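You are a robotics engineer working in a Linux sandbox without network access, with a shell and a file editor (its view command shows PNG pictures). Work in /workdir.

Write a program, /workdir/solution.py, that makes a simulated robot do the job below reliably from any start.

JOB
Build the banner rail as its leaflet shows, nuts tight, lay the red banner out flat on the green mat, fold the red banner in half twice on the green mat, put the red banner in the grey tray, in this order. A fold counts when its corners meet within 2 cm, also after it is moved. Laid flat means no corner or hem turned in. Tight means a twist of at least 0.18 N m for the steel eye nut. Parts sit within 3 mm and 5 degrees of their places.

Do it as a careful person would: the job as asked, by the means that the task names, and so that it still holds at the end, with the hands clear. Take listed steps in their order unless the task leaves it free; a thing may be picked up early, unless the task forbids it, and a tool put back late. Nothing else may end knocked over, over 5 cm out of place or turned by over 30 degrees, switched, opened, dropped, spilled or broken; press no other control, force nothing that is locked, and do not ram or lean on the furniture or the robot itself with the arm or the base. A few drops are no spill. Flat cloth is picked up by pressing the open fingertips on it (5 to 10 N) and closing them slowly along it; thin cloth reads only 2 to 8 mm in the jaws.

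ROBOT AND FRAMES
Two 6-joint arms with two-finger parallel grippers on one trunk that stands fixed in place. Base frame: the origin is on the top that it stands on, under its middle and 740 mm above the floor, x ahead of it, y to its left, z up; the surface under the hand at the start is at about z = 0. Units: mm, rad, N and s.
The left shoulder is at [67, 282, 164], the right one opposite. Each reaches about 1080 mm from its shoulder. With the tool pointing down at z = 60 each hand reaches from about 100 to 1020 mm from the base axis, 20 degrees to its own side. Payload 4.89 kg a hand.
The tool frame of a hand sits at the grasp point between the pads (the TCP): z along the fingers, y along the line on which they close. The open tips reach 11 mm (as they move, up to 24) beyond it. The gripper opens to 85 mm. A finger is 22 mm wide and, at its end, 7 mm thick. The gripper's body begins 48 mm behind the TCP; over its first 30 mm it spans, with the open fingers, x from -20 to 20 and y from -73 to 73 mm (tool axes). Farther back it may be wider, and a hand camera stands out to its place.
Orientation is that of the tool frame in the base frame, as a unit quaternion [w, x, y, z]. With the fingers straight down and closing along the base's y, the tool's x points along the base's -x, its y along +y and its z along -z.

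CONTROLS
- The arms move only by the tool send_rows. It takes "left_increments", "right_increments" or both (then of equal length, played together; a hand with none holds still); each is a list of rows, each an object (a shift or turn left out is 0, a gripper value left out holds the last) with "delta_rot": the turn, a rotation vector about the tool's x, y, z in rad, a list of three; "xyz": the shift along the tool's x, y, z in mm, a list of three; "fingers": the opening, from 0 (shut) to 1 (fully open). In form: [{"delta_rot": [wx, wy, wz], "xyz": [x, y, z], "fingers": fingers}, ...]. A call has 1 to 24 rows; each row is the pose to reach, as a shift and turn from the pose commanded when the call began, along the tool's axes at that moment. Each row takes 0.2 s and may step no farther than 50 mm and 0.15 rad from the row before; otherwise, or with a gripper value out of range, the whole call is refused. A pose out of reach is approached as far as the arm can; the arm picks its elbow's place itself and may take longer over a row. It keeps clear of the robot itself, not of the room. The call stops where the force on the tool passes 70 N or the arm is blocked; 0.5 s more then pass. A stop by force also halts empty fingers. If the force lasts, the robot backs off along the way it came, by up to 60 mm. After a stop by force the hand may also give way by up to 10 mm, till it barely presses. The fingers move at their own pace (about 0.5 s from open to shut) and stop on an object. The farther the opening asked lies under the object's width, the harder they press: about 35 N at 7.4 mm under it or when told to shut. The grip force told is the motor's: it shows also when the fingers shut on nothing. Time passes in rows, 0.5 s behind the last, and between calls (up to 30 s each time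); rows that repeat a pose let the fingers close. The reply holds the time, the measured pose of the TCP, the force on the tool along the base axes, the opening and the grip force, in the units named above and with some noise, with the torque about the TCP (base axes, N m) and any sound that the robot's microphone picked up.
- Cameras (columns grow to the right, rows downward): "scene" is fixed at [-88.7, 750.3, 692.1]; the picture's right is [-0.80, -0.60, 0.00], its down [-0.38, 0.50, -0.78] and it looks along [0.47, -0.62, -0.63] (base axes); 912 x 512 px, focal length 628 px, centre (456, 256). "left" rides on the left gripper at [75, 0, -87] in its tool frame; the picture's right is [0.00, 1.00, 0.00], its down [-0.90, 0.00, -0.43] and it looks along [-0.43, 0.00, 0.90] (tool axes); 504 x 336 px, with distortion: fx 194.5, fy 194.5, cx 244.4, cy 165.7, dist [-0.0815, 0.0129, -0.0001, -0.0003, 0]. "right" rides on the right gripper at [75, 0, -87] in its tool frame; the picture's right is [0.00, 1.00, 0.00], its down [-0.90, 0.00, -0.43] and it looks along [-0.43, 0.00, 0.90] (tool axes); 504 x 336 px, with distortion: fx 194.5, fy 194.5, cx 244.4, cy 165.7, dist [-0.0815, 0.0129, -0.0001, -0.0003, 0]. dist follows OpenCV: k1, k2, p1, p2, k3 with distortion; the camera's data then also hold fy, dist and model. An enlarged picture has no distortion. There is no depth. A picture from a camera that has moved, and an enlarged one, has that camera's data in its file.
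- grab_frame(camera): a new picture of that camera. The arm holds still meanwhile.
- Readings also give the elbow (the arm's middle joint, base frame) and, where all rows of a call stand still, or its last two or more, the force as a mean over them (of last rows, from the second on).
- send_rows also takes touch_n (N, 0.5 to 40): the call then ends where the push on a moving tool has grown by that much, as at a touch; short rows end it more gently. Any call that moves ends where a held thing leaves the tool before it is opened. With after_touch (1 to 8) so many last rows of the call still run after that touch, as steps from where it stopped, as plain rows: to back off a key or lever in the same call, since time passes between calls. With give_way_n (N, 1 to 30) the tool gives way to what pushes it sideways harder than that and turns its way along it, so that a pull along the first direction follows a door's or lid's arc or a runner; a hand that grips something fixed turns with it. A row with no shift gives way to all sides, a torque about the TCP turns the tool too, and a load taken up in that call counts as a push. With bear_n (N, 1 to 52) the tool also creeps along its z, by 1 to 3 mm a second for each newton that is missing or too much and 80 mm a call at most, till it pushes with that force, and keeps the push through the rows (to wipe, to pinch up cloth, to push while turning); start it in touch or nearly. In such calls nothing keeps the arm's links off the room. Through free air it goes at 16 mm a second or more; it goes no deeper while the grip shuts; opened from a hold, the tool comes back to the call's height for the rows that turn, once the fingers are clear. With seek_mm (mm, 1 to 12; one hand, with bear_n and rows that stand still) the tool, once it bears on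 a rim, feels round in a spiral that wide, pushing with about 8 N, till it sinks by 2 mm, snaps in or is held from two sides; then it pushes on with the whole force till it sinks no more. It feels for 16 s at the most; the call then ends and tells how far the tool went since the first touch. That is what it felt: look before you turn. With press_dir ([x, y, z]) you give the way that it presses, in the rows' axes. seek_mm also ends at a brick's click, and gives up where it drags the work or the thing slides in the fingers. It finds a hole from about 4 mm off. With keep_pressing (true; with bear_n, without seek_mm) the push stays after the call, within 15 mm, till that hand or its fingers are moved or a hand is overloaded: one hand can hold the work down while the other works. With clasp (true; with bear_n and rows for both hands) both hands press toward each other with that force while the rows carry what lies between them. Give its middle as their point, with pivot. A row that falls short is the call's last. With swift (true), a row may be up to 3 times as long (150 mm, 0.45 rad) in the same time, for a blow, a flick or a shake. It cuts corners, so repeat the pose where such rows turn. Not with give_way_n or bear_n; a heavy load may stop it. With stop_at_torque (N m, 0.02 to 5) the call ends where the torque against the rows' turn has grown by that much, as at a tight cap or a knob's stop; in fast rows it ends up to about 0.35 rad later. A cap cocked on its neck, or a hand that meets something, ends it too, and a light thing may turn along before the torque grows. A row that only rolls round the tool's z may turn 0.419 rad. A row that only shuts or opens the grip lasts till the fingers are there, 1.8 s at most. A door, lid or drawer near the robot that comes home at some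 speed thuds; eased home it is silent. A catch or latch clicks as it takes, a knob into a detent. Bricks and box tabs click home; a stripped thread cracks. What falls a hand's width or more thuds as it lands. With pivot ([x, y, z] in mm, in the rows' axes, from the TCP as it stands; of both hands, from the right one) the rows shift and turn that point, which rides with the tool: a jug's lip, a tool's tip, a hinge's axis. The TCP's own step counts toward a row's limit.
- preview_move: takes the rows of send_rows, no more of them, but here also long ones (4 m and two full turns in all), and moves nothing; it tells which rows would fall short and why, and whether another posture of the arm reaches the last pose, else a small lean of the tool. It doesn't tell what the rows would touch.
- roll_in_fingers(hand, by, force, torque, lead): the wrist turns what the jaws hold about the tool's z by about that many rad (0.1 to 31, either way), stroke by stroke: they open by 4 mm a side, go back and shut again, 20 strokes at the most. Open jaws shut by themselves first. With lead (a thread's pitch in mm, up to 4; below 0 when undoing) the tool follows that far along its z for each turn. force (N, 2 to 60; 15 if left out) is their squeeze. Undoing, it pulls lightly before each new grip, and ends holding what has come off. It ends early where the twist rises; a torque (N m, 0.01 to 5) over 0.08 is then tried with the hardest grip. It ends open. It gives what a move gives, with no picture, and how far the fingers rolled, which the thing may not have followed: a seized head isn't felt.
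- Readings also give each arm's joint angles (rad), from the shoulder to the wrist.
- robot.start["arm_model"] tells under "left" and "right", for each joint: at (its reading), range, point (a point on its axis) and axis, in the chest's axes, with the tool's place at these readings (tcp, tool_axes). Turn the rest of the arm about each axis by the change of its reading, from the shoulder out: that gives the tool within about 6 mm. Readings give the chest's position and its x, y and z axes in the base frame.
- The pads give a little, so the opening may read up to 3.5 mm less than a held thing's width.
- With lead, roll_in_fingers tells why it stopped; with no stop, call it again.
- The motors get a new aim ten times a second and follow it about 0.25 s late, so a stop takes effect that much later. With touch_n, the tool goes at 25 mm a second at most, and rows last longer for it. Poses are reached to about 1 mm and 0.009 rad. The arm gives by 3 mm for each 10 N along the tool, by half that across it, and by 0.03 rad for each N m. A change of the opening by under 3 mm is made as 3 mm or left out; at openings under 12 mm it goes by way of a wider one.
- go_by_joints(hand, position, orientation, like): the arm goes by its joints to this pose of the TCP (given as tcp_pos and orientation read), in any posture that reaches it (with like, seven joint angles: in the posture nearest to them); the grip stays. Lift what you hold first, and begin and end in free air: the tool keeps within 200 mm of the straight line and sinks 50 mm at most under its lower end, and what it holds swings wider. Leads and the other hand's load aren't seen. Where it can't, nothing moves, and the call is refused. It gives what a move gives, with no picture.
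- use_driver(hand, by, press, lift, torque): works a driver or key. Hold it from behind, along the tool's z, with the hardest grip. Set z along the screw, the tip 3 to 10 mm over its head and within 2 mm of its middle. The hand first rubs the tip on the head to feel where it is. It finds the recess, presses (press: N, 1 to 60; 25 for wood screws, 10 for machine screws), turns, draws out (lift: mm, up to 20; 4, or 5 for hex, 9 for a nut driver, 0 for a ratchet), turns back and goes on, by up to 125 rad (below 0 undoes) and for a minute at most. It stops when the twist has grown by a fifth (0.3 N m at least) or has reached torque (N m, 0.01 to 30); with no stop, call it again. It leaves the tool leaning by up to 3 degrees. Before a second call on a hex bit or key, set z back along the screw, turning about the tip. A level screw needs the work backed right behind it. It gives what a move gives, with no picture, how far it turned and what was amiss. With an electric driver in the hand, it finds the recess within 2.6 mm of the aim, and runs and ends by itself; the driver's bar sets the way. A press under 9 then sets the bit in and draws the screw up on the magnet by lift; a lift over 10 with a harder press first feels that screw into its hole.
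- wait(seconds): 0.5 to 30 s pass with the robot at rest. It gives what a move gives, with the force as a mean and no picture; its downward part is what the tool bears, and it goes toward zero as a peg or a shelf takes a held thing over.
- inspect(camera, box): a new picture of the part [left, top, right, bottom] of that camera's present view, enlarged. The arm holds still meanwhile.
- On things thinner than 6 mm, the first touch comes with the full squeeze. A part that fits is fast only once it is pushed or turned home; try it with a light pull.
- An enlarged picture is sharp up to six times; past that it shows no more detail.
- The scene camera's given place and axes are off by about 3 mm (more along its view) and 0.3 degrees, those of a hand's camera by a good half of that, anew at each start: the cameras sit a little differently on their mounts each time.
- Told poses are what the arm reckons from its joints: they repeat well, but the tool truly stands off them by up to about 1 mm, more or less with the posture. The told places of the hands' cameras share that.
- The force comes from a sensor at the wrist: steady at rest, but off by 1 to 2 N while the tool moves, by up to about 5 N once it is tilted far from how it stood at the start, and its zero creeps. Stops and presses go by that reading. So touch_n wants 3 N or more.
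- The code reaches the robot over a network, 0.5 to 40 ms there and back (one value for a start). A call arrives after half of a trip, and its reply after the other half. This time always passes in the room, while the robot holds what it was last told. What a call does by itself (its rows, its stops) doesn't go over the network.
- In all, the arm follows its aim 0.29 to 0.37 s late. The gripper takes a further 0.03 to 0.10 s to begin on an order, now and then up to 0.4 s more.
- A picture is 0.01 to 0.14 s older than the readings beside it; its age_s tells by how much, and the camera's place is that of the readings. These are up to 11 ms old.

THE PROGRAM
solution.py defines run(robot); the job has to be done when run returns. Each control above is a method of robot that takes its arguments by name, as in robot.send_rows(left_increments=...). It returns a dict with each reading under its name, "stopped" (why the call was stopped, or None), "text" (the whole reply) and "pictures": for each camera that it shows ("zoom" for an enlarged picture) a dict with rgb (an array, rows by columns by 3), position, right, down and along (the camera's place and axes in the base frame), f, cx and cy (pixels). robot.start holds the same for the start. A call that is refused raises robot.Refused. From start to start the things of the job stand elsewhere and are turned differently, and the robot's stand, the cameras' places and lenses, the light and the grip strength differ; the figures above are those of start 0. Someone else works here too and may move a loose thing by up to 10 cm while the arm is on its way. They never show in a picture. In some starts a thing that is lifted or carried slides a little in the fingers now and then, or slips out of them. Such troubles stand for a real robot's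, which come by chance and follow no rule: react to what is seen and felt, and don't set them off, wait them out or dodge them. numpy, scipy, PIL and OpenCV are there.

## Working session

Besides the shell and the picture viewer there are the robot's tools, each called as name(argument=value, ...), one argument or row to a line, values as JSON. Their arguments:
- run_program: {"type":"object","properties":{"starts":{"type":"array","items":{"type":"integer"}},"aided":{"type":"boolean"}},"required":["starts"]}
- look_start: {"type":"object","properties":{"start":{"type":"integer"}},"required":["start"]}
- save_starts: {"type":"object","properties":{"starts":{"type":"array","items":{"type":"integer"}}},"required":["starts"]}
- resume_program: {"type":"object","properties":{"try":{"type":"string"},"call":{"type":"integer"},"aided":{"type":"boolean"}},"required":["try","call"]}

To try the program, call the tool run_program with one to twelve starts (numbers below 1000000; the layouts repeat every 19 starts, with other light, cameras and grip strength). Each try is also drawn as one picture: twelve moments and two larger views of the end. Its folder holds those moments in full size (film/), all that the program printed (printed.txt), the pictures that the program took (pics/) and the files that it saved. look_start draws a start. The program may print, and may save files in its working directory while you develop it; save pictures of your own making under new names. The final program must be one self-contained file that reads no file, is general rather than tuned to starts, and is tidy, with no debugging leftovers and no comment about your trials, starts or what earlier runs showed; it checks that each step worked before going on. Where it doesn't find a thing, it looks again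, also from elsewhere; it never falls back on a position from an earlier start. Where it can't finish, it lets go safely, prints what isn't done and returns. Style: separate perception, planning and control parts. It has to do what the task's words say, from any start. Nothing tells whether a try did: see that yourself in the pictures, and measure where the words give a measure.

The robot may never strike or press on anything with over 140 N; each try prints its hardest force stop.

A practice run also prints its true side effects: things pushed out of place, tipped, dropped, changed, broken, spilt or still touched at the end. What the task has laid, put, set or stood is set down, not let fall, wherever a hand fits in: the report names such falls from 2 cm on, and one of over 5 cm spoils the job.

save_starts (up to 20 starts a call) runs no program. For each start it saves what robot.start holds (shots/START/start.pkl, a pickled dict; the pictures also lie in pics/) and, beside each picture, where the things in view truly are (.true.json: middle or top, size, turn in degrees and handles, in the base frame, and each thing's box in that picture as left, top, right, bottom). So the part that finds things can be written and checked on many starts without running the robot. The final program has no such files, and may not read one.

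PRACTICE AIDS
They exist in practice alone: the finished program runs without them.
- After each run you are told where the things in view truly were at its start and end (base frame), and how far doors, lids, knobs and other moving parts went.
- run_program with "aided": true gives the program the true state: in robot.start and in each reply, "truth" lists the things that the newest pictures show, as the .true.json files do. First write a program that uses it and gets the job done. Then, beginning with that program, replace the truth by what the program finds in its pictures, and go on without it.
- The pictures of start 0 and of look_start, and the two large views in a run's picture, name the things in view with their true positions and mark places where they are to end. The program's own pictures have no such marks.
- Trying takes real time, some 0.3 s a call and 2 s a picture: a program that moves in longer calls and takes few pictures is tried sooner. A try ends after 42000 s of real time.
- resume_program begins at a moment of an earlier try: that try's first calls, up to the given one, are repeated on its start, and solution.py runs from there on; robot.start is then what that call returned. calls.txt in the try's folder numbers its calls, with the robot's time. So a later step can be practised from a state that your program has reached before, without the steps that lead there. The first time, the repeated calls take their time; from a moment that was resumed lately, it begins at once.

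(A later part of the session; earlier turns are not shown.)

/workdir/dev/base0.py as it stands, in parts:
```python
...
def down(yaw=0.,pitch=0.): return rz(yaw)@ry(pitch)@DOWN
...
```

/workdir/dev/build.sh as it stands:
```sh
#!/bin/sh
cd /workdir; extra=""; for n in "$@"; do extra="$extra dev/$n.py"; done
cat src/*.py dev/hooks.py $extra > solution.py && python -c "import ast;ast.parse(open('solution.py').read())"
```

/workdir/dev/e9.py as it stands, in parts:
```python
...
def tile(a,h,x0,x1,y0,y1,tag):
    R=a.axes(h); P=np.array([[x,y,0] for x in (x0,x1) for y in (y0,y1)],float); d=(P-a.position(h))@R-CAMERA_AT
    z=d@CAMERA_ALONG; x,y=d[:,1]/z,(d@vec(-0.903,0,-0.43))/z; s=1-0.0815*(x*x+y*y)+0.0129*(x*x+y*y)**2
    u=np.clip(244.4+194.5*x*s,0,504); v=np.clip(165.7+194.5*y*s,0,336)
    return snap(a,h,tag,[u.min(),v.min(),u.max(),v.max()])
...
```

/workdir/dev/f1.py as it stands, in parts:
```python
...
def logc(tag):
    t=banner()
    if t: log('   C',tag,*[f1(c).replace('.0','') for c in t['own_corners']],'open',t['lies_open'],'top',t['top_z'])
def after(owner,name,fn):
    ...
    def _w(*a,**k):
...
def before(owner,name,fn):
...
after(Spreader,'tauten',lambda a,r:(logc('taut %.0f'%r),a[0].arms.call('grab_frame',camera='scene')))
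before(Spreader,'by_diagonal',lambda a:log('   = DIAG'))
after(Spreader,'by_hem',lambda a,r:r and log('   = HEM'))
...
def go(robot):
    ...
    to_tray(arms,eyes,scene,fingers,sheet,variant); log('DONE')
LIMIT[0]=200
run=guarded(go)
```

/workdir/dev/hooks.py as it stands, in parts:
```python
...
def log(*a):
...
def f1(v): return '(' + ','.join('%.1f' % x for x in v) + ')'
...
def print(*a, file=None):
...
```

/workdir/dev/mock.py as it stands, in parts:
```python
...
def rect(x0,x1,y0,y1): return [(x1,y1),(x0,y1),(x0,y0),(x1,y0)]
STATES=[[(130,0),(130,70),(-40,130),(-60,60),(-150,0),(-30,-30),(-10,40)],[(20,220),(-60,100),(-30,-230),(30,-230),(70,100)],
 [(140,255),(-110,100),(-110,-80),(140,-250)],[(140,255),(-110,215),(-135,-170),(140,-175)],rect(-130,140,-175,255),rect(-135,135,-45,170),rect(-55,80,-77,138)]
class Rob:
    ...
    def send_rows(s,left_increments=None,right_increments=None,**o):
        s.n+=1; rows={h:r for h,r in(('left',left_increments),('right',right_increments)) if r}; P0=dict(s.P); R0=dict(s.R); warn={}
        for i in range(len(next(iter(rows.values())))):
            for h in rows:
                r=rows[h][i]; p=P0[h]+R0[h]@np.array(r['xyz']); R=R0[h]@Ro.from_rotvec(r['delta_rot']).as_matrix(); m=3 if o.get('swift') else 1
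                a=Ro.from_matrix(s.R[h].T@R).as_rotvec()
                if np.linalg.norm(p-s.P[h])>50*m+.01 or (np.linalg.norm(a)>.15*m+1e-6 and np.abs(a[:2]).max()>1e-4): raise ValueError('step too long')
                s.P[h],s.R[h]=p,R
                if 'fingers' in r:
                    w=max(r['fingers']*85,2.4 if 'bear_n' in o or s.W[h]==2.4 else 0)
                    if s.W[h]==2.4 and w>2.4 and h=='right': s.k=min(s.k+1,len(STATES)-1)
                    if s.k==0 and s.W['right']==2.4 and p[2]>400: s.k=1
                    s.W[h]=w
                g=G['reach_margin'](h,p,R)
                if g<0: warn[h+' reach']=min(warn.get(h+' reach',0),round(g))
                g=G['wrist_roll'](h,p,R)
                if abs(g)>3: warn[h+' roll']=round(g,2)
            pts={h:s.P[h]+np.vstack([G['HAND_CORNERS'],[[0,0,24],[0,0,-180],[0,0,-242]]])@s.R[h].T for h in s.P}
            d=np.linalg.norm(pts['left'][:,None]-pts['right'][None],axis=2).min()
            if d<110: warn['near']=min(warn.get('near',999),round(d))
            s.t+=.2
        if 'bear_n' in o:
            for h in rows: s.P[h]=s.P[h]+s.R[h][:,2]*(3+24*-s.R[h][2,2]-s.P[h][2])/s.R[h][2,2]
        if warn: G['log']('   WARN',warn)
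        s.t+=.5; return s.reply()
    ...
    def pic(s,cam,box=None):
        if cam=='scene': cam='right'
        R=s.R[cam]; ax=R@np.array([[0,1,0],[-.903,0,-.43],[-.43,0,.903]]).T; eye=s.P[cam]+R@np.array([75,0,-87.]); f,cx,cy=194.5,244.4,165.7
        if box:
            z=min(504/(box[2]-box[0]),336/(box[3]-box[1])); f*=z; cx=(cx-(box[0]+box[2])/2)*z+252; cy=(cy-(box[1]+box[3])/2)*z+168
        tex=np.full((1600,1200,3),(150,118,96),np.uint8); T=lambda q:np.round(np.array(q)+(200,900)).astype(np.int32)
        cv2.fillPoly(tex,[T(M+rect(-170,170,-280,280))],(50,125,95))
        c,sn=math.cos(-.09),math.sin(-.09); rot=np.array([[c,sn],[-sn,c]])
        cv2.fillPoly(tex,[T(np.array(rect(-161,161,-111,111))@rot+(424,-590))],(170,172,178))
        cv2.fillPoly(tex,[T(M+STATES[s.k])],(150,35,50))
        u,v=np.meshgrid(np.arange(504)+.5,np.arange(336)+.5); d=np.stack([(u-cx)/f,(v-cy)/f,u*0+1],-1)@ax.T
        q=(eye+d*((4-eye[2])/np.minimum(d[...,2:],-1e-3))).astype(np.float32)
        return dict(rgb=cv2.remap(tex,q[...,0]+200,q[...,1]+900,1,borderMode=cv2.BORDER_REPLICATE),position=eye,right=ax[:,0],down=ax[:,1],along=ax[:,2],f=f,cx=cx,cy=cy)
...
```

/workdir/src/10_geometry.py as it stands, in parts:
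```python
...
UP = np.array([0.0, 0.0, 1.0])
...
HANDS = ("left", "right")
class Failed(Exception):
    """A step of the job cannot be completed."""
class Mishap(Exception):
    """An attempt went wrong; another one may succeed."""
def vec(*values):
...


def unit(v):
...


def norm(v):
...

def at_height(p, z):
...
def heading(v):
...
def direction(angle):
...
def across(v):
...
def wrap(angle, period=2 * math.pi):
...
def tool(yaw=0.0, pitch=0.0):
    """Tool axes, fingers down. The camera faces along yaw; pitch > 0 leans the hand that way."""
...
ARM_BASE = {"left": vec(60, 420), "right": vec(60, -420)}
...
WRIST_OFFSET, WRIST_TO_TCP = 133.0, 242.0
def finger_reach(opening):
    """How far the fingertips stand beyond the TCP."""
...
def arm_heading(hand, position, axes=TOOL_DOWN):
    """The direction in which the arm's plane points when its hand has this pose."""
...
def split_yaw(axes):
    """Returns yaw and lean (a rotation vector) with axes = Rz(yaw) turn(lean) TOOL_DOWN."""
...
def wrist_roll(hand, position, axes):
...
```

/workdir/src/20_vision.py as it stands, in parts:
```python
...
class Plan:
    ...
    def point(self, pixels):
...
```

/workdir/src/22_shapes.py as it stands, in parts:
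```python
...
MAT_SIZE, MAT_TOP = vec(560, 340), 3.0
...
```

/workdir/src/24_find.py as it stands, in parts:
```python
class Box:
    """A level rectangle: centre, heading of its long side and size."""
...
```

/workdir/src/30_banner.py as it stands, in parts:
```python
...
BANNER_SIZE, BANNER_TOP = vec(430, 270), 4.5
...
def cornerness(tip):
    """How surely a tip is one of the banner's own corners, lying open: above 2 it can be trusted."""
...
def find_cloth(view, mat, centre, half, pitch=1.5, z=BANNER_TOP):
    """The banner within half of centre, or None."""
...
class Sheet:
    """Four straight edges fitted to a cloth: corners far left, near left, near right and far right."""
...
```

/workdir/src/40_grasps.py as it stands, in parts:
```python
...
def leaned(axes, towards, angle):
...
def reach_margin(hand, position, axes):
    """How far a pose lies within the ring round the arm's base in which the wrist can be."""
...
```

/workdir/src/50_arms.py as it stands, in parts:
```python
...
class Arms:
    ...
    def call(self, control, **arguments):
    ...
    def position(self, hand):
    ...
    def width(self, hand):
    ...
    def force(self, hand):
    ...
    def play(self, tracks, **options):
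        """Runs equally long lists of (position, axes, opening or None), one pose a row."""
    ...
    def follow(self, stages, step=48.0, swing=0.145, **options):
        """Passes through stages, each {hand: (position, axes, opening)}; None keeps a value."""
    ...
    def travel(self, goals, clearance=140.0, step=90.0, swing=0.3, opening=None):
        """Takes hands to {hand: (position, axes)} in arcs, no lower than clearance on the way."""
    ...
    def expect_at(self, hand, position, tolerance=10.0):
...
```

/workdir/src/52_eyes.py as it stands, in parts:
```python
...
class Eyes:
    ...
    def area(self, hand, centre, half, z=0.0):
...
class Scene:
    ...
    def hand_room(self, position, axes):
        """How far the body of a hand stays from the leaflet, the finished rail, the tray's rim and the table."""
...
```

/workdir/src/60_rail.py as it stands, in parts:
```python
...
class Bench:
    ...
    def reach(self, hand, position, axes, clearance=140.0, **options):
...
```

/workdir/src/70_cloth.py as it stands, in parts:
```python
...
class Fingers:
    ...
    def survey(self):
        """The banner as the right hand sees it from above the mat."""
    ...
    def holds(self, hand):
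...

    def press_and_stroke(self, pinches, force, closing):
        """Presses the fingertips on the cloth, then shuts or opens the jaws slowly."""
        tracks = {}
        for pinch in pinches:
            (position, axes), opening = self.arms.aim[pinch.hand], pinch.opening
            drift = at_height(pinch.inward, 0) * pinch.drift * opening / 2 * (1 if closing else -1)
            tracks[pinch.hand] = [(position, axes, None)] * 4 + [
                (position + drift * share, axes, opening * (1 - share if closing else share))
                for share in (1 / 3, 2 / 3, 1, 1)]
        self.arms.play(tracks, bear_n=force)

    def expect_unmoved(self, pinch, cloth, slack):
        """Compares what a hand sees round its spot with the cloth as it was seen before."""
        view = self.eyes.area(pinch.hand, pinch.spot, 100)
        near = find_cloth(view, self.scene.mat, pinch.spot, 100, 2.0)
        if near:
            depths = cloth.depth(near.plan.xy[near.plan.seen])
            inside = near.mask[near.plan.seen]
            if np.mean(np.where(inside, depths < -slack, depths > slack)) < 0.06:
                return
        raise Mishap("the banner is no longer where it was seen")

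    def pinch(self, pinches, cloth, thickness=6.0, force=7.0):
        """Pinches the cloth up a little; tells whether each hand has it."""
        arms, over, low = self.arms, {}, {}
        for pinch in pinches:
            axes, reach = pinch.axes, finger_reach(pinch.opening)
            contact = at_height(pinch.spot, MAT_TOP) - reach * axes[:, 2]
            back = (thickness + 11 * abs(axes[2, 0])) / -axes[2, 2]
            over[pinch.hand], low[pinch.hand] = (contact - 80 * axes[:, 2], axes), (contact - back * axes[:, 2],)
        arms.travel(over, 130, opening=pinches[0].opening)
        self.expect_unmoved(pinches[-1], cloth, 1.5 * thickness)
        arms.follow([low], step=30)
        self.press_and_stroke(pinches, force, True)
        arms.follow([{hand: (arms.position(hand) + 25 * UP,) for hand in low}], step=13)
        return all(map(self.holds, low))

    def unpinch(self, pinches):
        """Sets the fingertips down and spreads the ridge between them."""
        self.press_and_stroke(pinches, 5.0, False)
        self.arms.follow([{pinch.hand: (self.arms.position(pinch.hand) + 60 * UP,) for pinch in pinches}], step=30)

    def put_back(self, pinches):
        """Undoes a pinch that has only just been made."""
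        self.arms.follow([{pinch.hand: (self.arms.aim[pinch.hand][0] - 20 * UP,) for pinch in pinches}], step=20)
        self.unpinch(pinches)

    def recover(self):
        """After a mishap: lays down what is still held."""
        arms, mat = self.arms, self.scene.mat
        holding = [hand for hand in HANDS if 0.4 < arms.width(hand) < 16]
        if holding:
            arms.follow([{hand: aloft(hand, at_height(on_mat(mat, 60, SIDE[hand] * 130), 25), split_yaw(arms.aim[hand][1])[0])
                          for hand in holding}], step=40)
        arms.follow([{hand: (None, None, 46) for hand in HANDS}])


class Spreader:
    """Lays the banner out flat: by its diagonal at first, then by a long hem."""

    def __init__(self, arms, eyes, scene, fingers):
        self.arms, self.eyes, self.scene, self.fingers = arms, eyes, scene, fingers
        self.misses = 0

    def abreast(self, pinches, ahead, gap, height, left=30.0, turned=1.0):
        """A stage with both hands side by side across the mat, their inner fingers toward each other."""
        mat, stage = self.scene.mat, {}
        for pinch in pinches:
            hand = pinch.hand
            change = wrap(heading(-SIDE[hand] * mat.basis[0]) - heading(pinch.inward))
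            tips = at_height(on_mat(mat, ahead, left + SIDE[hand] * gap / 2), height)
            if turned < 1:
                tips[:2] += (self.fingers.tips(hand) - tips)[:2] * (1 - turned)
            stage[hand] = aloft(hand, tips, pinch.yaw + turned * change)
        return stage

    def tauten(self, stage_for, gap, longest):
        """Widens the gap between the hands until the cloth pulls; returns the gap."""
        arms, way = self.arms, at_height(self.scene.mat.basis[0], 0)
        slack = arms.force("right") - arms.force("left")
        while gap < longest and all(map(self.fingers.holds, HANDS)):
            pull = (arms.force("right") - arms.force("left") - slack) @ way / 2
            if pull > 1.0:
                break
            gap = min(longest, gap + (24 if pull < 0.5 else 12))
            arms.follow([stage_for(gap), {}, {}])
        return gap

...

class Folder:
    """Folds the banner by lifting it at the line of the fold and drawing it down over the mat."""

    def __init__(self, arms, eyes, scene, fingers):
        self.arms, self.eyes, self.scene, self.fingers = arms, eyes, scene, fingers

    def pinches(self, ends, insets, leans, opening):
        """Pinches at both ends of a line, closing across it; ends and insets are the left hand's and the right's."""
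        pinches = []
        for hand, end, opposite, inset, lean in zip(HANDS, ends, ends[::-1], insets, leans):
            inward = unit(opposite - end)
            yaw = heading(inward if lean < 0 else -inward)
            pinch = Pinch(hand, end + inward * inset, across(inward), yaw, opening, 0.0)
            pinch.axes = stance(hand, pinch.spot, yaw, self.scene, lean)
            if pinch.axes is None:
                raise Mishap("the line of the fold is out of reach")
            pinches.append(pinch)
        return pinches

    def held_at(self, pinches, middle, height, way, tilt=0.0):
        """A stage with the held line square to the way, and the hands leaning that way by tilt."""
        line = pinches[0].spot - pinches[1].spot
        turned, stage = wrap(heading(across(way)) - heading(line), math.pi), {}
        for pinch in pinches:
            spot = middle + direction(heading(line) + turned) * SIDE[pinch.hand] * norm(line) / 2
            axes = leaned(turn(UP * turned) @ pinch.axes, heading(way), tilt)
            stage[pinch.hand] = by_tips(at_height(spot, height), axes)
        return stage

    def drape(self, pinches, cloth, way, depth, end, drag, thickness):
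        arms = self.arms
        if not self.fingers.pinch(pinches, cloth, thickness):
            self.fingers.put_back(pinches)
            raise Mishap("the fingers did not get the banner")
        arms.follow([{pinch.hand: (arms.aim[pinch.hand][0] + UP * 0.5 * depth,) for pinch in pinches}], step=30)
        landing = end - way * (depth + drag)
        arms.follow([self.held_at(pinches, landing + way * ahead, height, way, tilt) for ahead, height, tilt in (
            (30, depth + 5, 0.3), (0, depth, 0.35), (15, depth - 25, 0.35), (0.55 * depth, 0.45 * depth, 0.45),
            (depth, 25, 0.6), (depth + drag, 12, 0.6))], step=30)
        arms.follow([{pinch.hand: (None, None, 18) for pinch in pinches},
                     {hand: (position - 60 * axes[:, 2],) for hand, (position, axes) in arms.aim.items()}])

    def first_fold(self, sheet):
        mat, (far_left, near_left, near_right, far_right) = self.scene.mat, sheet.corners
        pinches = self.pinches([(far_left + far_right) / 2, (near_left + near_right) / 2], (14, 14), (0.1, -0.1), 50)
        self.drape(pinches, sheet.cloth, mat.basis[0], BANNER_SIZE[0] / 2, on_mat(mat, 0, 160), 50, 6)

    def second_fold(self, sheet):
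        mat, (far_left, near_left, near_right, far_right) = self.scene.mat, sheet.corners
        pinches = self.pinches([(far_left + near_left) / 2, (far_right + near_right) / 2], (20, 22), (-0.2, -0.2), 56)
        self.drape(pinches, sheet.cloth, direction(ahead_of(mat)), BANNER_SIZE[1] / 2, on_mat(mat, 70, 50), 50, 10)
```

```bash
cd /workdir; cat > src/45_pinches.py <<'E'

# ======================================================================================
# Planning: where to pinch the banner and how to bring it down
# ======================================================================================

TIP_REACH = finger_reach(0)
SIDE = {"left": 1.0, "right": -1.0}


class Pinch:
    """Where open jaws are set on the cloth; inward runs from the outer finger to the inner one.

    As the jaws close, the hand moves inward by drift times half the opening: with 1 the inner finger stays put.
    The cloth that is to be pulled taut leaves the jaws at the angle slant from inward.
    """

    def __init__(self, hand, spot, inward, yaw, axes, opening=46.0, drift=1.0):
        self.hand, self.spot, self.inward, self.yaw, self.axes = hand, np.asarray(spot, float), inward, yaw, axes
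        self.opening, self.drift, self.slant = opening, drift, 0.0

    def pull_along(self, way):
        self.slant = wrap(heading(way) - heading(self.inward))

    def turn_to_partner(self, mat):
        """Turns so that the pull runs along the mat toward the other hand; returns the angle turned by."""
        change = wrap(ahead_of(mat) - self.slant) - self.yaw
        self.yaw, self.inward = self.yaw + change, direction(heading(self.inward) + change)
        return change


def on_mat(mat, ahead, left):
    return mat.point(left, -ahead)


def ahead_of(mat):
    return mat.angle - math.pi / 2


def by_tips(tips, axes):
    """The pose at which the shut fingertips are at this point."""
    return tips - TIP_REACH * axes[:, 2], axes


def aloft(hand, tips, yaw):
    """A pose in the air; near its own base the hand has to lean away from it."""
    offset = tips[:2] - ARM_BASE[hand]
    lean = math.asin(np.clip((280 - norm(offset)) / (WRIST_TO_TCP + TIP_REACH), 0, 0.8))
    return by_tips(tips, leaned(tool(yaw), heading(offset), lean))


def stance(hand, spots, yaw, scene, lean=0.0):
    """Axes with which both fingertips can stand on each spot, leaning as little off lean as can be; or None."""
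    for change in (0, 0.12, -0.12, 0.24, -0.24, 0.36, -0.36, 0.48, -0.48, 0.6, -0.6):
        poses = [by_tips(at_height(spot, MAT_TOP), tool(yaw, lean + change)) for spot in spots]
        if all(reach_margin(hand, *pose) > 4 and scene.hand_room(*pose) > 8 and abs(wrist_roll(hand, *pose)) < 2.9
               for pose in poses):
            return poses[0][1]
    return None


def pinch_at(hand, spot, inward, scene, opening=46.0, drift=1.0):
    """A pinch whose inner finger is the one that normally faces the other hand, or None if out of reach."""
    yaw = heading(inward) + SIDE[hand] * math.pi / 2
    axes = stance(hand, [spot, spot + inward * drift * opening / 2], yaw, scene)
    if axes is None:
        return None
    facing = arm_heading(hand, at_height(spot, 0), axes)
    return Pinch(hand, spot, inward, facing + wrap(yaw - facing), axes, opening, drift)


def leg_pinch(hand, cloth, tip, legs, scene, further=0.0):
    """A pinch that closes along a hem beside a tip, on the first of these legs that is in reach."""
    for leg in legs:
        spot = tip.xy + leg.along * (42 + further) + leg.normal * 10
        depth = np.mean(cloth.depth([spot + leg.along * step for step in (-10, 0, 26)]))
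        pinch = pinch_at(hand, spot + leg.normal * np.clip(10 - depth, -6, 8), leg.along, scene)
        if pinch:
            return pinch
    return None


def heap_pinch(hand, cloth, scene):
    """A wide pinch into the middle of the cloth."""
    spot = cloth.plan.xy[np.unravel_index(cloth.depths.argmax(), cloth.mask.shape)]
    options = (pinch_at(hand, spot, direction(angle), scene, 70.0, 0.0) for angle in (1.6, 0.8, 2.4, 0.0, 3.1))
    return next(filter(None, options), None)


def leg_toward(tip, point, agreement):
    """The straight edge of a tip that runs toward a point, or None."""
    leg = max(tip.legs, key=lambda leg: leg.along @ (point - tip.xy))
    return leg if leg.length >= 54 and leg.along @ unit(point - tip.xy) > agreement else None


def long_hems(cloth, mat):
    """Pairs of corners, left and right, with a long hem between them, each with the side it lies on (1: far)."""
    corners, hems = [tip for tip in cloth.tips() if cornerness(tip) > 0.8], []
    for a in corners:
        for b in corners:
            span = b.xy - a.xy
            if -span @ mat.basis[0] > 0.6 * norm(span) and -40 < norm(span) - BANNER_SIZE[0] < 25:
                legs = leg_toward(a, b.xy, 0.93), leg_toward(b, a.xy, 0.93)
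                if all(legs) and legs[0].normal @ legs[1].normal > 0:
                    hems.append((a, b, -np.sign(legs[0].normal @ across(span))))
    return hems


def descent(depth, run):
    """How far on and how high the fingertips go to draw out cloth that hangs by depth, its hem trailing at once."""
    return [(0.0, depth + 14), (18.0, depth - 4), (50.0, depth - 24), (run - 22, 28.0)]
E
python - <<'E'
s=open('/workdir/src/70_cloth.py').read()
a=s.index('    def press_and_stroke'); b=s.index('    def expect_unmoved')
s=s[:a]+'''    def carry(self, stages, **options):
        """Follows stages with cloth in the hands that they name."""
        self.arms.follow(stages, **options)
        for hand in HANDS:
            goals = [stage[hand][0] for stage in stages if hand in stage]
            if goals and not self.holds(hand):
                raise Mishap(f"the banner slipped out of the {hand} hand")
            if goals:
                self.arms.expect_at(hand, goals[-1], 15.0)

    def press_and_stroke(self, pinches, force, gap, closing, extra=0.0):
        """Presses the fingertips on the cloth, gap below them, then shuts or opens the jaws slowly."""
        tracks = {}
        for pinch in pinches:
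            (position, axes), opening = self.arms.aim[pinch.hand], pinch.opening
            drift = at_height(pinch.inward, 0) * (pinch.drift * opening / 2 + extra) * (1 if closing else -1)
            tracks[pinch.hand] = [(position, axes, None)] * (3 + math.ceil(gap / 3)) + [
                (position + drift * share, axes, opening * (1 - share if closing else share))
                for share in (1 / 3, 2 / 3, 1, 1)]
        self.arms.play(tracks, bear_n=force)

'''+s[b:]
s=s.replace("self.press_and_stroke(pinches, force, True)","self.press_and_stroke(pinches, force, thickness, True)")
s=s.replace('''    def unpinch(self, pinches):
        """Sets the fingertips down and spreads the ridge between them."""
        self.press_and_stroke(pinches, 5.0, False)
''','''    def unpinch(self, pinches, extra=0.0):
        """Sets the fingertips down and spreads the ridge between them."""
        self.press_and_stroke(pinches, 5.0, 6.0, False, extra)
''')
s=s.replace('''    def pinch(self, pinches, cloth, thickness=6.0, force=7.0):
        """Pinches the cloth up a little; tells whether each hand has it."""''','''    def pinch(self, pinches, cloth, thickness=6.0, force=7.0):
        """Pinches the cloth up a little; tells whether each hand has it, and puts it back if not."""''')
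s=s.replace('''        return all(map(self.holds, low))
''','''        caught = all(map(self.holds, low))
        if not caught:
            arms.follow([{hand: (arms.position(hand) - 20 * UP,) for hand in low}], step=20)
            self.unpinch(pinches)
        return caught
''')
a=s.index('    def put_back'); b=s.index('class Folder')
s=s[:a]+'''    def recover(self):
        """After a mishap: lays down what is still held."""
        arms, mat = self.arms, self.scene.mat
        holding = [hand for hand in HANDS if 0.4 < arms.width(hand) < 16]
        if holding:
            spread = 130 if len(holding) > 1 else 190
            arms.follow([{hand: aloft(hand, at_height(on_mat(mat, 30, SIDE[hand] * spread), 22), split_yaw(arms.aim[hand][1])[0])
                          for hand in holding}], step=40)
        arms.follow([{hand: (None, None, 46) for hand in HANDS}])


class Spreader:
    """Lays the banner out flat.

    Hung from one corner it trails the opposite one. Laid by these two it shows a third, which has a
    long hem in common with the first; laid by that hem it opens, and the other long hem smooths it.
    """

    def __init__(self, arms, eyes, scene, fingers):
        self.arms, self.eyes, self.scene, self.fingers = arms, eyes, scene, fingers
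        self.misses, self.hem_lays, self.held_side, self.drawn_out = 0, 0, 0.0, False

    def spread(self):
        """Lays the banner again and again until it is flat; returns it."""
        for _ in range(24):
            try:
                cloth = self.fingers.survey()
                sheet = Sheet(cloth, self.scene.mat)
                if sheet.is_flat():
                    return sheet
                if not self.by_hem(cloth):
                    self.by_corners(cloth)
            except Mishap as mishap:
                print("trying again:", mishap)
                self.fingers.recover()
        raise Failed("the banner does not lie flat")

    def pinch(self, pinches, cloth, thickness):
        caught = self.fingers.pinch(pinches, cloth, thickness)
        self.misses = 0 if caught else self.misses + 1
        if not caught:
            raise Mishap("the fingers did not get the banner")

    def by_hem(self, cloth):
        """Lays the banner by the ends of a long hem; tells whether it had one worth taking."""
        if self.misses > 1 or self.hem_lays >= (3 if cloth.area > 0.85 * BANNER_SIZE.prod() else 1):
            return False
        for a, b, side in sorted(long_hems(cloth, self.scene.mat), key=lambda hem: (2 * self.held_side - 1) * hem[2]):
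            pinches = [leg_pinch(hand, cloth, tip, [leg_toward(tip, partner.xy, 0.9)], self.scene, 6 * self.misses)
                       for hand, tip, partner in (("left", a, b), ("right", b, a))]
            if all(pinches) and (side != self.held_side or cloth.area > 0.9 * BANNER_SIZE.prod()):
                self.pinch(pinches, cloth, 7)
                self.hem_lays += 1
                self.lay_by_hem(pinches, side)
                return True
        return False

    def by_corners(self, cloth):
        """Hangs the banner from its likeliest corner and, if that proves to be one, goes on to a hem."""
        first, front, trust = self.take_first_corner(cloth)
        self.hem_lays, self.held_side = 0, 0.0
        self.draw_out(first, cloth.centre)
        self.drawn_out = True
        second = self.take_opposite_corner(430 - 15 * trust)
        if second is None:
            return self.let_go_of(first)
        self.drawn_out = False
        self.lay([second, first], 1, 215, (-150, 120), 440, 0)
        self.fingers.unpinch([second], 20)
        third = self.take_next_corner(first, front)
        if third is None:
            return self.fingers.unpinch([first], 20)
        self.lay_by_hem([third, first], -1)

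    def take_first_corner(self, cloth):
        """Returns the right hand's pinch, the face it holds and how far it can be trusted to be at a corner."""
        mat, tips = self.scene.mat, cloth.tips()
        tail = max(tips, key=lambda tip: tip.xy @ mat.basis[0]) if tips and self.drawn_out else None
        options = []
        for tip in tips:
            legs = sorted(tip.legs[::-1], key=lambda leg: -min(leg.length, 80))
            pinch = leg_pinch("right", cloth, tip, legs, self.scene)
            trust = cornerness(tip) + 1.5 * (tip is tail)
            if pinch and legs[0].length > 0:
                pinch.pull_along(tip.inward)
                options.append((trust + norm(tip.xy - cloth.centre) / 100, pinch, tip.front, trust))
        options = sorted(options, key=lambda option: -option[0])[:2] + [(0, heap_pinch("right", cloth, self.scene), None, 0)]
        options = [option for option in options if option[1]]
        if not options:
            raise Failed("the banner lies out of reach")
        _, pinch, front, trust = options[self.misses % len(options)]
        self.pinch([pinch], cloth, 14)
        return pinch, front, np.clip(trust, 0, 2)

    def draw_out(self, pinch, middle):
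        """Lifts the banner until it hangs free, and draws it along the mat as it comes down."""
        mat = self.scene.mat
        change, top = pinch.turn_to_partner(mat), on_mat(mat, 0, 220)
        stages = [{"right": aloft("right", at_height(xy, height), pinch.yaw - change * share)}
                  for xy, height, share in ((middle, 200, 2 / 3), ((middle + top) / 2, 400, 1 / 3), (top, 490, 0))]
        self.fingers.carry(stages[:2] + [{**stages[2], "rows": 5}, {"rows": 3}], step=60, swing=0.3)
        self.fingers.carry([{"right": aloft("right", at_height(on_mat(mat, 0, left), height), pinch.yaw)}
                            for left, height in ((195, 470), (-30, 270), (-240, 75))], step=45)

    def let_go_of(self, pinch):
        self.arms.follow([{"right": aloft("right", at_height(self.fingers.tips("right"), 18), pinch.yaw)},
                          {"right": (None, None, 46), "rows": 2}], step=30)

    def look_from_left(self, middle, half):
        mat = self.scene.mat
        self.arms.travel({"left": (at_height(on_mat(mat, -25, 120), 310), tool(ahead_of(mat)))}, 200, opening=46)
        if not self.fingers.holds("right"):
            raise Mishap("the banner slipped out of the right hand")
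        return find_cloth(self.eyes.area("left", middle, half), mat, middle, half)

    def take_opposite_corner(self, distance):
        """Pinches the trailing corner with the left hand, if it lies at least this far from the right one."""
        held = self.fingers.tips("right")
        for attempt in range(3):
            cloth = self.look_from_left(on_mat(self.scene.mat, 0, 110), vec(170, 230))
            tips = [(norm(at_height(tip.xy, BANNER_TOP) - held), tip) for tip in cloth.tips()] if cloth else []
            tips = [(reach + 12 * cornerness(tip), tip) for reach, tip in tips if reach > distance - 20 * attempt]
            if not tips:
                return None
            tip = max(tips, key=lambda entry: entry[0])[1]
            toward = unit(held[:2] - tip.xy)
            legs = sorted(tip.legs, key=lambda leg: -min(leg.length, 80) - 20 * leg.along @ toward)
            pinch = leg_pinch("left", cloth, tip, legs, self.scene, 6 * attempt)
            if pinch and self.fingers.pinch([pinch], cloth, 9):
                pinch.pull_along(toward)
                return pinch
        return None

    def take_next_corner(self, first, front):
        """Pinches, with the left hand, the corner that has a long hem in common with the right hand's."""
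        mat, held = self.scene.mat, self.fingers.tips("right")[:2]
        for attempt in range(2):
            cloth = self.look_from_left(on_mat(mat, -10, 40), vec(190, 260))
            tips = [tip for tip in (cloth.tips() if cloth else []) if 330 < norm(tip.xy - held) < 445
                    and (held - tip.xy) @ direction(ahead_of(mat)) > 100 and leg_toward(tip, held, 0.85)]
            tip = max(tips, key=cornerness, default=None)
            if tip is None or cornerness(tip) < 0:
                return None
            pinch = leg_pinch("left", cloth, tip, [leg_toward(tip, held, 0.85)], self.scene, 6 * attempt)
            if pinch and self.fingers.pinch([pinch], cloth, 7):
                slant = first.slant + (math.pi / 4 if tip.front == front else -math.pi / 4)
                first.slant = round(slant / (math.pi / 2)) * math.pi / 2
                return pinch
        return None

    def lay_by_hem(self, pinches, side):
        self.held_side, self.drawn_out = side, False
        self.lay(pinches, side, 250, (-165, 140) if side > 0 else (162, -140), 375, 40)
        self.fingers.unpinch(pinches, 20)

    def abreast(self, pinches, ahead, left, gap, height):
        """A stage with both hands side by side over the mat."""
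        return {pinch.hand: aloft(pinch.hand, at_height(on_mat(self.scene.mat, ahead, left + SIDE[pinch.hand] * gap / 2), height), pinch.yaw)
                for pinch in pinches}

    def tauten(self, stage_for, gap, longest):
        """Widens the gap between the hands until the cloth pulls; returns the gap."""
        arms, way = self.arms, at_height(self.scene.mat.basis[0], 0)
        slack = arms.force("right") - arms.force("left")
        while gap < longest:
            pull = (arms.force("right") - arms.force("left") - slack) @ way / 2
            if pull > 0.9:
                return gap - min(10.0, 2 * pull)
            gap = min(longest, gap + (20 if pull < 0.4 else 10))
            self.fingers.carry([stage_for(gap), {}, {}])
        return gap

    def lay(self, pinches, way, depth, course, longest, left):
        """Lifts the banner by two pinches until it hangs by depth, and draws it over the mat as it comes down."""
        mat, (start, end) = self.scene.mat, course
        tips = {hand: self.fingers.tips(hand) for hand in HANDS}
        gap = min(longest, norm(tips["left"] - tips["right"]))
        changes = {pinch.hand: pinch.turn_to_partner(mat) for pinch in pinches}
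        stages = []
        for share, height in ((0.3, 0.5 * depth), (0.65, 0.9 * depth), (1.0, depth + 45)):
            stages.append({})
            for pinch in pinches:
                goal = on_mat(mat, start, left + SIDE[pinch.hand] * gap / 2)
                xy = goal + (1 - share) * (tips[pinch.hand][:2] - goal)
                stages[-1][pinch.hand] = aloft(pinch.hand, at_height(xy, height), pinch.yaw - (1 - share) * changes[pinch.hand])
        self.fingers.carry(stages + [{"rows": 3}], step=45)
        gap = self.tauten(lambda gap: self.abreast(pinches, start, left, gap, depth + 45), gap, longest)
        stages = [self.abreast(pinches, start + way * ahead, left, gap - 8 * (height < 50), height)
                  for ahead, height in descent(depth, abs(end - start))]
        last = {"rows": 2}
        for pinch in pinches:
            spot = on_mat(mat, end, left + SIDE[pinch.hand] * (gap / 2 - 20))
            axes = stance(pinch.hand, [spot, spot - pinch.inward * 43], pinch.yaw, self.scene)
            axes = aloft(pinch.hand, at_height(spot, 0), pinch.yaw)[1] if axes is None else axes
            last[pinch.hand] = by_tips(at_height(spot, MAT_TOP + 7 + 11 * abs(axes[2, 0])), axes)
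        self.fingers.carry(stages + [last], step=42)


'''+s[b:]
s=s.replace('''            pinch = Pinch(hand, end + inward * inset, across(inward), yaw, opening, 0.0)
            pinch.axes = stance(hand, pinch.spot, yaw, self.scene, lean)
            if pinch.axes is None:
                raise Mishap("the line of the fold is out of reach")
            pinches.append(pinch)
''','''            axes = stance(hand, [end + inward * inset], yaw, self.scene, lean)
            if axes is None:
                raise Mishap("the line of the fold is out of reach")
            pinches.append(Pinch(hand, end + inward * inset, across(inward), yaw, axes, opening, 0.0))
''')
a=s.index('    def drape'); b=s.index('    def first_fold')
s=s[:a]+'''    def drape(self, pinches, cloth, way, depth, end, run, thickness):
        arms = self.arms
        if not self.fingers.pinch(pinches, cloth, thickness):
            raise Mishap("the fingers did not get the banner")
        start = end - way * run
        stages = [{pinch.hand: (arms.aim[pinch.hand][0] + UP * 0.5 * depth,) for pinch in pinches},
                  self.held_at(pinches, start, depth + 24, way, 0.3)]
        stages += [self.held_at(pinches, start + way * ahead, height, way, tilt)
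                   for (ahead, height), tilt in zip(descent(depth, run), (0.35, 0.35, 0.35, 0.6))]
        self.fingers.carry(stages + [self.held_at(pinches, end, 12, way, 0.6)], step=30)
        arms.follow([{pinch.hand: (None, None, 18) for pinch in pinches},
                     {hand: (position - 60 * axes[:, 2],) for hand, (position, axes) in arms.aim.items()}])

'''+s[b:]
s=s.replace("BANNER_SIZE[0] / 2, on_mat(mat, 0, 160), 50, 6)","200, on_mat(mat, 0, 160), 280, 6)")
s=s.replace("BANNER_SIZE[1] / 2, on_mat(mat, 70, 50), 50, 10)","120, on_mat(mat, 80, 50), 195, 10)")
open('/workdir/src/70_cloth.py','w').write(s)
s=open('/workdir/src/30_banner.py').read()
s+='''
    def is_flat(self):
        return max(self.gaps) < 10.5 and max(self.dents) < 14 and np.abs(self.sides - np.tile(BANNER_SIZE, 2)).max() < 16
'''
open('/workdir/src/30_banner.py','w').write(s)
s=open('/workdir/dev/f1.py').read()
a=s.index("before(Spreader,'by_diagonal'"); b=s.index('def go(')
s=s[:a]+'''after(Spreader,'take_first_corner',lambda a,r:log('   = COR%.1f'%r[2]))
after(Spreader,'take_opposite_corner',lambda a,r:log('   = OPP' if r else '   = NOOPP'))
after(Spreader,'take_next_corner',lambda a,r:log('   = NXT%.0f'%math.degrees(a[1].slant) if r else '   = NONXT'))
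after(Spreader,'by_hem',lambda a,r:r and log('   = HEM%+d'%a[0].held_side))
after(Spreader,'look_from_left',lambda a,r:(logc('look'),r and log('   = tips',*['%s k%.1f d%.0f'%(f1(t.xy),cornerness(t),norm(at_height(t.xy,4)-a[0].fingers.tips('right'))) for t in r.tips()])))
def to_tray(arms,eyes,scene,fingers,sheet,variant):
    arms.travel({'right':(vec(400,-520,330),tool(0))},200); eyes.area('right',vec(400,-540),vec(200,200))
    t=[t for t in TRUTH['now'] if 'tray' in t['name']][0]; log('   tray',t)
    tray=Box(t.get('centre',t.get('top'))[:2],math.radians(t['yaw']+90),(314,214))
    fl,nl,nr,fr=sheet.corners
    edge=(fl+fr)/2; inw=unit(nl+nr-fl-fr); way=-tray.basis[1]; end=tray.xy+way*62
    p=pinch_at('right',edge+inw*18,inw,scene,56,1.0)
    if not fingers.pinch([p],sheet.cloth,14): log('   = MISS'); return
    ch=wrap(heading(-way)-heading(inw)); here=fingers.tips('right')[:2]
    A=lambda xy,z,k=1:{'right':aloft('right',at_height(xy,z),p.yaw+ch*k)}
    if variant==0:
        land=end-way*150
        fingers.carry([A(here+inw*30,80,0),A(here+inw*60,175,0)],step=30); logc('hang'); arms.call('grab_frame',camera='scene')
        fingers.carry([A(land,175)],step=35); logc('over')
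        fingers.carry([A(land+way*a,h) for a,h in descent(112,150)]+[A(end,16)],step=25)
    else:
        rim=tray.xy-way*107
        fingers.carry([A(here+vec(10,-40),40,0.3),A(here+vec(10,-120),45,0.7),A(rim-way*60,62),A(rim+way*10,70)],step=30); logc('rim'); arms.call('grab_frame',camera='scene')
        fingers.carry([A(rim+way*80,55),A(end+way*10,22),A(end+way*10,16)],step=25)
    p.inward=-way; logc('down')
    fingers.unpinch([p]); logc('intray')
    arms.travel({'right':aloft('right',at_height(tray.xy,280),0)},200); eyes.area('right',tray.xy,vec(170,170)); logc('END')
'''+s[b:]
s=s.replace("LIMIT[0]=200","LIMIT[0]=230")
open('/workdir/dev/f1.py','w').write(s)
s=open('/workdir/dev/mock.py').read()
s=s.replace("[(20,220),(-60,100),(-30,-230),(30,-230),(70,100)]","[(0,215),(-60,155),(-30,-230),(30,-230),(60,155)]")
s=s.replace(" [(140,255),(-110,100),(-110,-80),(140,-250)],"," [(125,255),(-104,111),(-35,0),(-104,-110),(125,-253)],")
s=s.replace("[(140,255),(-110,215),(-135,-170),(140,-175)]","[(120,255),(-110,255),(-135,200),(-135,-170),(120,-175)]")
s=s.replace("if s.W[h]==2.4 and w>2.4 and h=='right': s.k=min(s.k+1,len(STATES)-1)","if s.W[h]==2.4 and w>2.4 and (h=='right' or s.k==1): s.k=min(s.k+1,len(STATES)-1)")
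open('/workdir/dev/mock.py','w').write(s)
E
dev/build.sh f1; for m in "372 -100" "322 -150" "372 -50"; do python dev/mock.py $m; echo "== $m"; grep -E "WARN|= [A-Z]{3}|PRINT|Error|DONE|line" /tmp/mock/log.txt | cut -c1-150 | head -40; tail -3 /tmp/mock/log.txt | cut -c1-100; done
```

```text
== 372 -100
   = STEP survey area 0.18
   = COR0.5
   = NOOPP
   = STEP survey area 0.34
   = COR1.9
   = OPP
   = NXT90
   = STEP survey area 0.94
   = COR0.4
   = OPP
   = NONXT
   = STEP survey area 1.00
   = FLAT
   WARN {'near': 87}
   = STEP survey area 0.51
   = FOLD1
   = STEP survey area 0.25
   = FOLD2
DONE
117   pic 029_to_tray
DONE
real 1.6620213985443115
== 322 -150
   = STEP survey area 0.18
   = COR0.5
   = NOOPP
   = STEP survey area 0.34
   = COR1.9
   = OPP
   = NXT90
   = STEP survey area 0.94
   = COR0.4
   = OPP
   = NONXT
   = STEP survey area 1.00
   = FLAT
   WARN {'right reach': -13}
   WARN {'near': 78}
   = STEP survey area 0.51
   = FOLD1
   = STEP survey area 0.25
   = FOLD2
DONE
116   pic 029_to_tray
DONE
real 1.669029951095581
== 372 -50
   = STEP survey area 0.18
   = COR0.5
   = NOOPP
   = STEP survey area 0.34
   = COR1.9
   = OPP
   = NXT90
   = STEP survey area 0.94
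   = COR0.4
   = OPP
   = NONXT
   = STEP survey area 1.00
   = FLAT
   WARN {'near': 91}
   = STEP survey area 0.51
   = FOLD1
   = STEP survey area 0.25
   = FOLD2
DONE
117   pic 029_to_tray
DONE
real 1.8140575885772705
```

```bash
cd /workdir; python - <<'E'
s=open('/workdir/src/45_pinches.py').read()
a=s.index('def aloft'); b=s.index('def stance')
s=s[:a]+'''def in_reach(hand, tips, axes):
    """A pose in the air; near its own base the hand has to lean away from it."""
    away = heading(tips[:2] - ARM_BASE[hand])
    for lean in np.arange(0, 0.9, 0.02):
        pose = by_tips(tips, leaned(axes, away, lean))
        if norm((pose[0] - WRIST_TO_TCP * pose[1][:, 2])[:2] - ARM_BASE[hand]) > 278:
            break
    return pose


def aloft(hand, tips, yaw):
    return in_reach(hand, tips, tool(yaw))


'''+s[b:]
a=s.index('    yaw = heading(inward) + SIDE[hand] * math.pi / 2'); b=s.index('def leg_pinch')
s=s[:a]+'''    for way in heading(inward) + vec(0, 0.13, -0.13, 0.26, -0.26):
        yaw = way + SIDE[hand] * math.pi / 2
        axes = stance(hand, [spot, spot + direction(way) * drift * opening / 2], yaw, scene)
        if axes is not None:
            facing = arm_heading(hand, at_height(spot, 0), axes)
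            return Pinch(hand, spot, direction(way), facing + wrap(yaw - facing), axes, opening, drift)
    return None


'''+s[b:]
open('/workdir/src/45_pinches.py','w').write(s)
s=open('/workdir/src/70_cloth.py').read()
s=s.replace("stage[pinch.hand] = by_tips(at_height(spot, height), axes)","stage[pinch.hand] = in_reach(pinch.hand, at_height(spot, height), axes)")
s=s.replace("200, on_mat(mat, 0, 160), 280, 6)","200, on_mat(mat, 5, 160), 275, 6)")
open('/workdir/src/70_cloth.py','w').write(s)
s=open('/workdir/dev/mock.py').read()
s=s.replace("(150,35,50)","(150,90,110)").replace("warn['near']=min(warn.get('near',999),round(d))","warn['near']=min(warn.get('near',(999,)),(round(d),i,[int(v) for v in np.r_[s.P['left'],s.P['right']]]))")
open('/workdir/dev/mock.py','w').write(s)
E
dev/build.sh f1; for m in "372 -100" "322 -150" "372 -50"; do python dev/mock.py $m; echo "== $m"; grep -A1 -E "WARN" /tmp/mock/log.txt | cut -c1-150 | head; grep -E "= [A-Z]{3}|PRINT|Error|DONE|line" /tmp/mock/log.txt | tr -d '\n' | sed 's/  */ /g'; echo; done; grep -vE "pic|  C " /tmp/mock/log.txt | sed 's/F([0-9.,-]*) T0.00 j0.00//g' | cut -c1-150 | sed -n 22,75p
```

```text
== 372 -100
   WARN {'near': (88, 1, [501, 134, 154, 285, 49, 155])}
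80 111.9 survey<go  l(403.0,339.0,280.0) F(0.0,0.0,0.0) T0.00 j0.00 w46.0 r(313.0,-291.0,254.0) F(0.0,0.0,0.0) T0.00 j0.00 w46.0 
 = STEP survey area 0.18 = COR2.0 = NOOPP = STEP survey area 0.33 = COR2.0 = OPP = NXT0 = STEP survey area 0.93 = HEM+1 = STEP survey area 1.00 = FLAT = STEP survey area 0.50 = FOLD1 = STEP survey area 0.25 = FOLD2DONE
== 322 -150
   WARN {'near': (78, 1, [451, 84, 154, 241, 1, 155])}
80 112.1 survey<go  l(353.0,289.0,280.0) F(0.0,0.0,0.0) T0.00 j0.00 w46.0 r(268.3,-338.9,253.3) F(0.0,0.0,0.0) T0.00 j0.00 w46.0 
 = STEP survey area 0.18 = COR2.0 = NOOPP = STEP survey area 0.33 = COR2.0 = OPP = NXT0 = STEP survey area 0.93 = HEM+1 = STEP survey area 1.00 = FLAT = STEP survey area 0.50 = FOLD1 = STEP survey area 0.25 = FOLD2DONE
== 372 -50
   WARN {'near': (91, 1, [502, 184, 154, 282, 99, 155])}
80 111.7 survey<go  l(403.0,389.0,280.0) F(0.0,0.0,0.0) T0.00 j0.00 w46.0 r(313.0,-241.0,254.0) F(0.0,0.0,0.0) T0.00 j0.00 w46.0 
 = STEP survey area 0.18 = COR2.0 = NOOPP = STEP survey area 0.33 = COR2.0 = OPP = NXT0 = STEP survey area 0.93 = HEM+1 = STEP survey area 1.00 = FLAT = STEP survey area 0.50 = FOLD1 = STEP survey area 0.25 = FOLD2DONE
19 23.2 pinch<pinch  r(389.6,117.8,103.5)  w46.0 
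21 24.3 pinch<pinch  r(393.5,124.5,39.4)  w46.0 
22 27.2 press_and_stroke<pinch bear_n=7 r(414.1,114.2,26.8)  w2.4 
23 28.1 pinch<pinch  r(414.1,114.2,51.8)  w2.4 
   = COR2.0
24 32.0 carry<draw_out  r(373.0,169.0,514.0)  w2.4 
25 35.5 carry<draw_out  r(373.0,-291.0,99.0)  w2.4 
26 37.0 look_from_left<take_opposite_corner  l(348.0,69.0,310.0)  w46.0 
   = tips (410.2,-171.0) k2.5 d144 (431.4,102.6) k-0.4 d404 (371.9,164.4) k2.4 d461 (313.5,105.3) k-0.4 d407 (333.7,-170.9) k2.4 d145
   = pinch [l (395.0,128.1) in-45 yaw0.79]
28 38.3 pinch<take_opposite_corner  l(395.0,128.1,104.2)  w46.0 
30 39.4 pinch<take_opposite_corner  l(395.0,128.1,33.2)  w46.0 
31 41.9 press_and_stroke<pinch bear_n=7 l(411.3,111.8,27.0)  w2.4 
32 42.8 pinch<take_opposite_corner  l(411.3,111.8,52.0)  w2.4 
   = OPP
33 45.7 carry<lay  l(223.0,152.7,284.0)  w2.4 r(226.0,-251.6,283.6)  w2.4 
34 46.8 carry<tauten  l(223.0,162.7,284.0)  w2.4 r(226.8,-261.1,283.4)  w2.4 
35 47.9 carry<tauten  l(223.0,169.0,284.0)  w2.4 r(226.9,-267.5,283.4)  w2.4 
37 50.8 carry<lay  l(493.0,149.0,34.0)  w2.4 r(493.0,-251.0,34.0)  w2.4 
38 53.1 press_and_stroke<unpinch bear_n=5 l(462.7,179.5,27.0)  w46.0 
39 54.0 unpinch<by_corners  l(462.7,179.5,87.0)  w46.0 
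40 55.5 look_from_left<take_next_corner  l(348.0,69.0,310.0)  w46.0 
   = tips (496.5,-270.9) k2.3 d21 (496.5,204.2) k0.2 d455 (268.5,60.8) k2.4 d384 (268.7,-159.6) k2.4 d242
   = pinch [l (298.5,30.0) in-58 yaw0.56]
42 56.8 pinch<take_next_corner  l(298.5,30.0,104.2)  w46.0 
44 57.9 pinch<take_next_corner  l(298.5,30.0,31.2)  w46.0 
45 60.4 press_and_stroke<pinch bear_n=7 l(310.7,10.5,27.0)  w2.4 
46 61.3 pinch<take_next_corner  l(310.7,10.5,52.0)  w2.4 
   = NXT0
47 64.4 carry<lay  l(535.0,148.7,319.0)  w2.4 r(535.0,-170.7,319.0)  w2.4 
48 65.5 carry<tauten  l(535.0,158.7,319.0)  w2.4 r(535.0,-180.7,319.0)  w2.4 
49 66.6 carry<tauten  l(535.0,168.7,319.0)  w2.4 r(535.0,-190.7,319.0)  w2.4 
50 67.7 carry<tauten  l(535.0,176.5,319.0)  w2.4 r(535.0,-198.5,319.0)  w2.4 
52 70.8 carry<lay  l(233.0,156.5,34.0)  w2.4 r(235.9,-178.5,35.1)  w2.4 
53 73.1 press_and_stroke<unpinch bear_n=5 l(233.0,199.5,27.0)  w46.0 r(234.9,-221.5,26.8)  w46.0 
54 74.2 unpinch<lay_by_hem  l(233.0,199.5,87.0)  w46.0 r(234.9,-221.5,86.8)  w46.0 
55 75.7 survey<spread  l(403.0,389.0,280.0)  w46.0 r(353.0,-51.0,370.0)  w46.0 
   = STEP survey area 0.93
   = sheet sides (428.2,253.5,423.7,253.5) gaps (1.8,21.8,2.2,1.8) dents (0.0,0.0,8.7,1.7)
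   = pinch [l (483.0,162.0) in-90 yaw-0.00] [r (483.0,-182.7) in90 yaw0.00]
57 77.2 pinch<pinch  l(483.0,162.0,104.2)  w46.0 r(483.0,-182.7,104.2)  w46.0 
59 78.3 pinch<pinch  l(483.0,162.0,31.2)  w46.0 r(483.0,-182.7,31.2)  w46.0 
60 80.8 press_and_stroke<pinch bear_n=7 l(483.0,139.0,27.0)  w2.4 r(483.0,-159.7,27.0)  w2.4 
61 81.7 pinch<pinch  l(483.0,139.0,52.0)  w2.4 r(483.0,-159.7,52.0)  w2.4 
62 84.8 carry<lay  l(208.0,138.3,319.0)  w2.4 r(208.0,-160.3,319.0)  w2.4 
63 85.9 carry<tauten  l(208.0,148.3,319.0)  w2.4 r(208.0,-170.3,319.0)  w2.4 
64 87.0 carry<tauten  l(208.0,158.3,319.0)  w2.4 r(208.0,-180.3,319.0)  w2.4 
65 88.1 carry<tauten  l(208.0,168.3,319.0)  w2.4 r(208.3,-189.9,319.0)  w2.4 
66 89.2 carry<tauten  l(208.0,176.5,319.0)  w2.4 r(208.8,-197.3,319.0)  w2.4 
68 92.3 carry<lay  l(513.0,156.5,34.0)  w2.4 r(513.0,-178.5,34.0)  w2.4 
69 94.6 press_and_stroke<unpinch bear_n=5 l(513.0,199.5,27.0)  w46.0 r(513.0,-221.5,27.0)  w46.0 
70 95.5 unpinch<lay_by_hem  l(513.0,199.5,87.0)  w46.0 r(513.0,-221.5,87.0)  w46.0 
   = HEM+1
71 97.2 survey<spread  l(403.0,389.0,280.0)  w46.0 r(353.0,-51.0,370.0)  w46.0 
```

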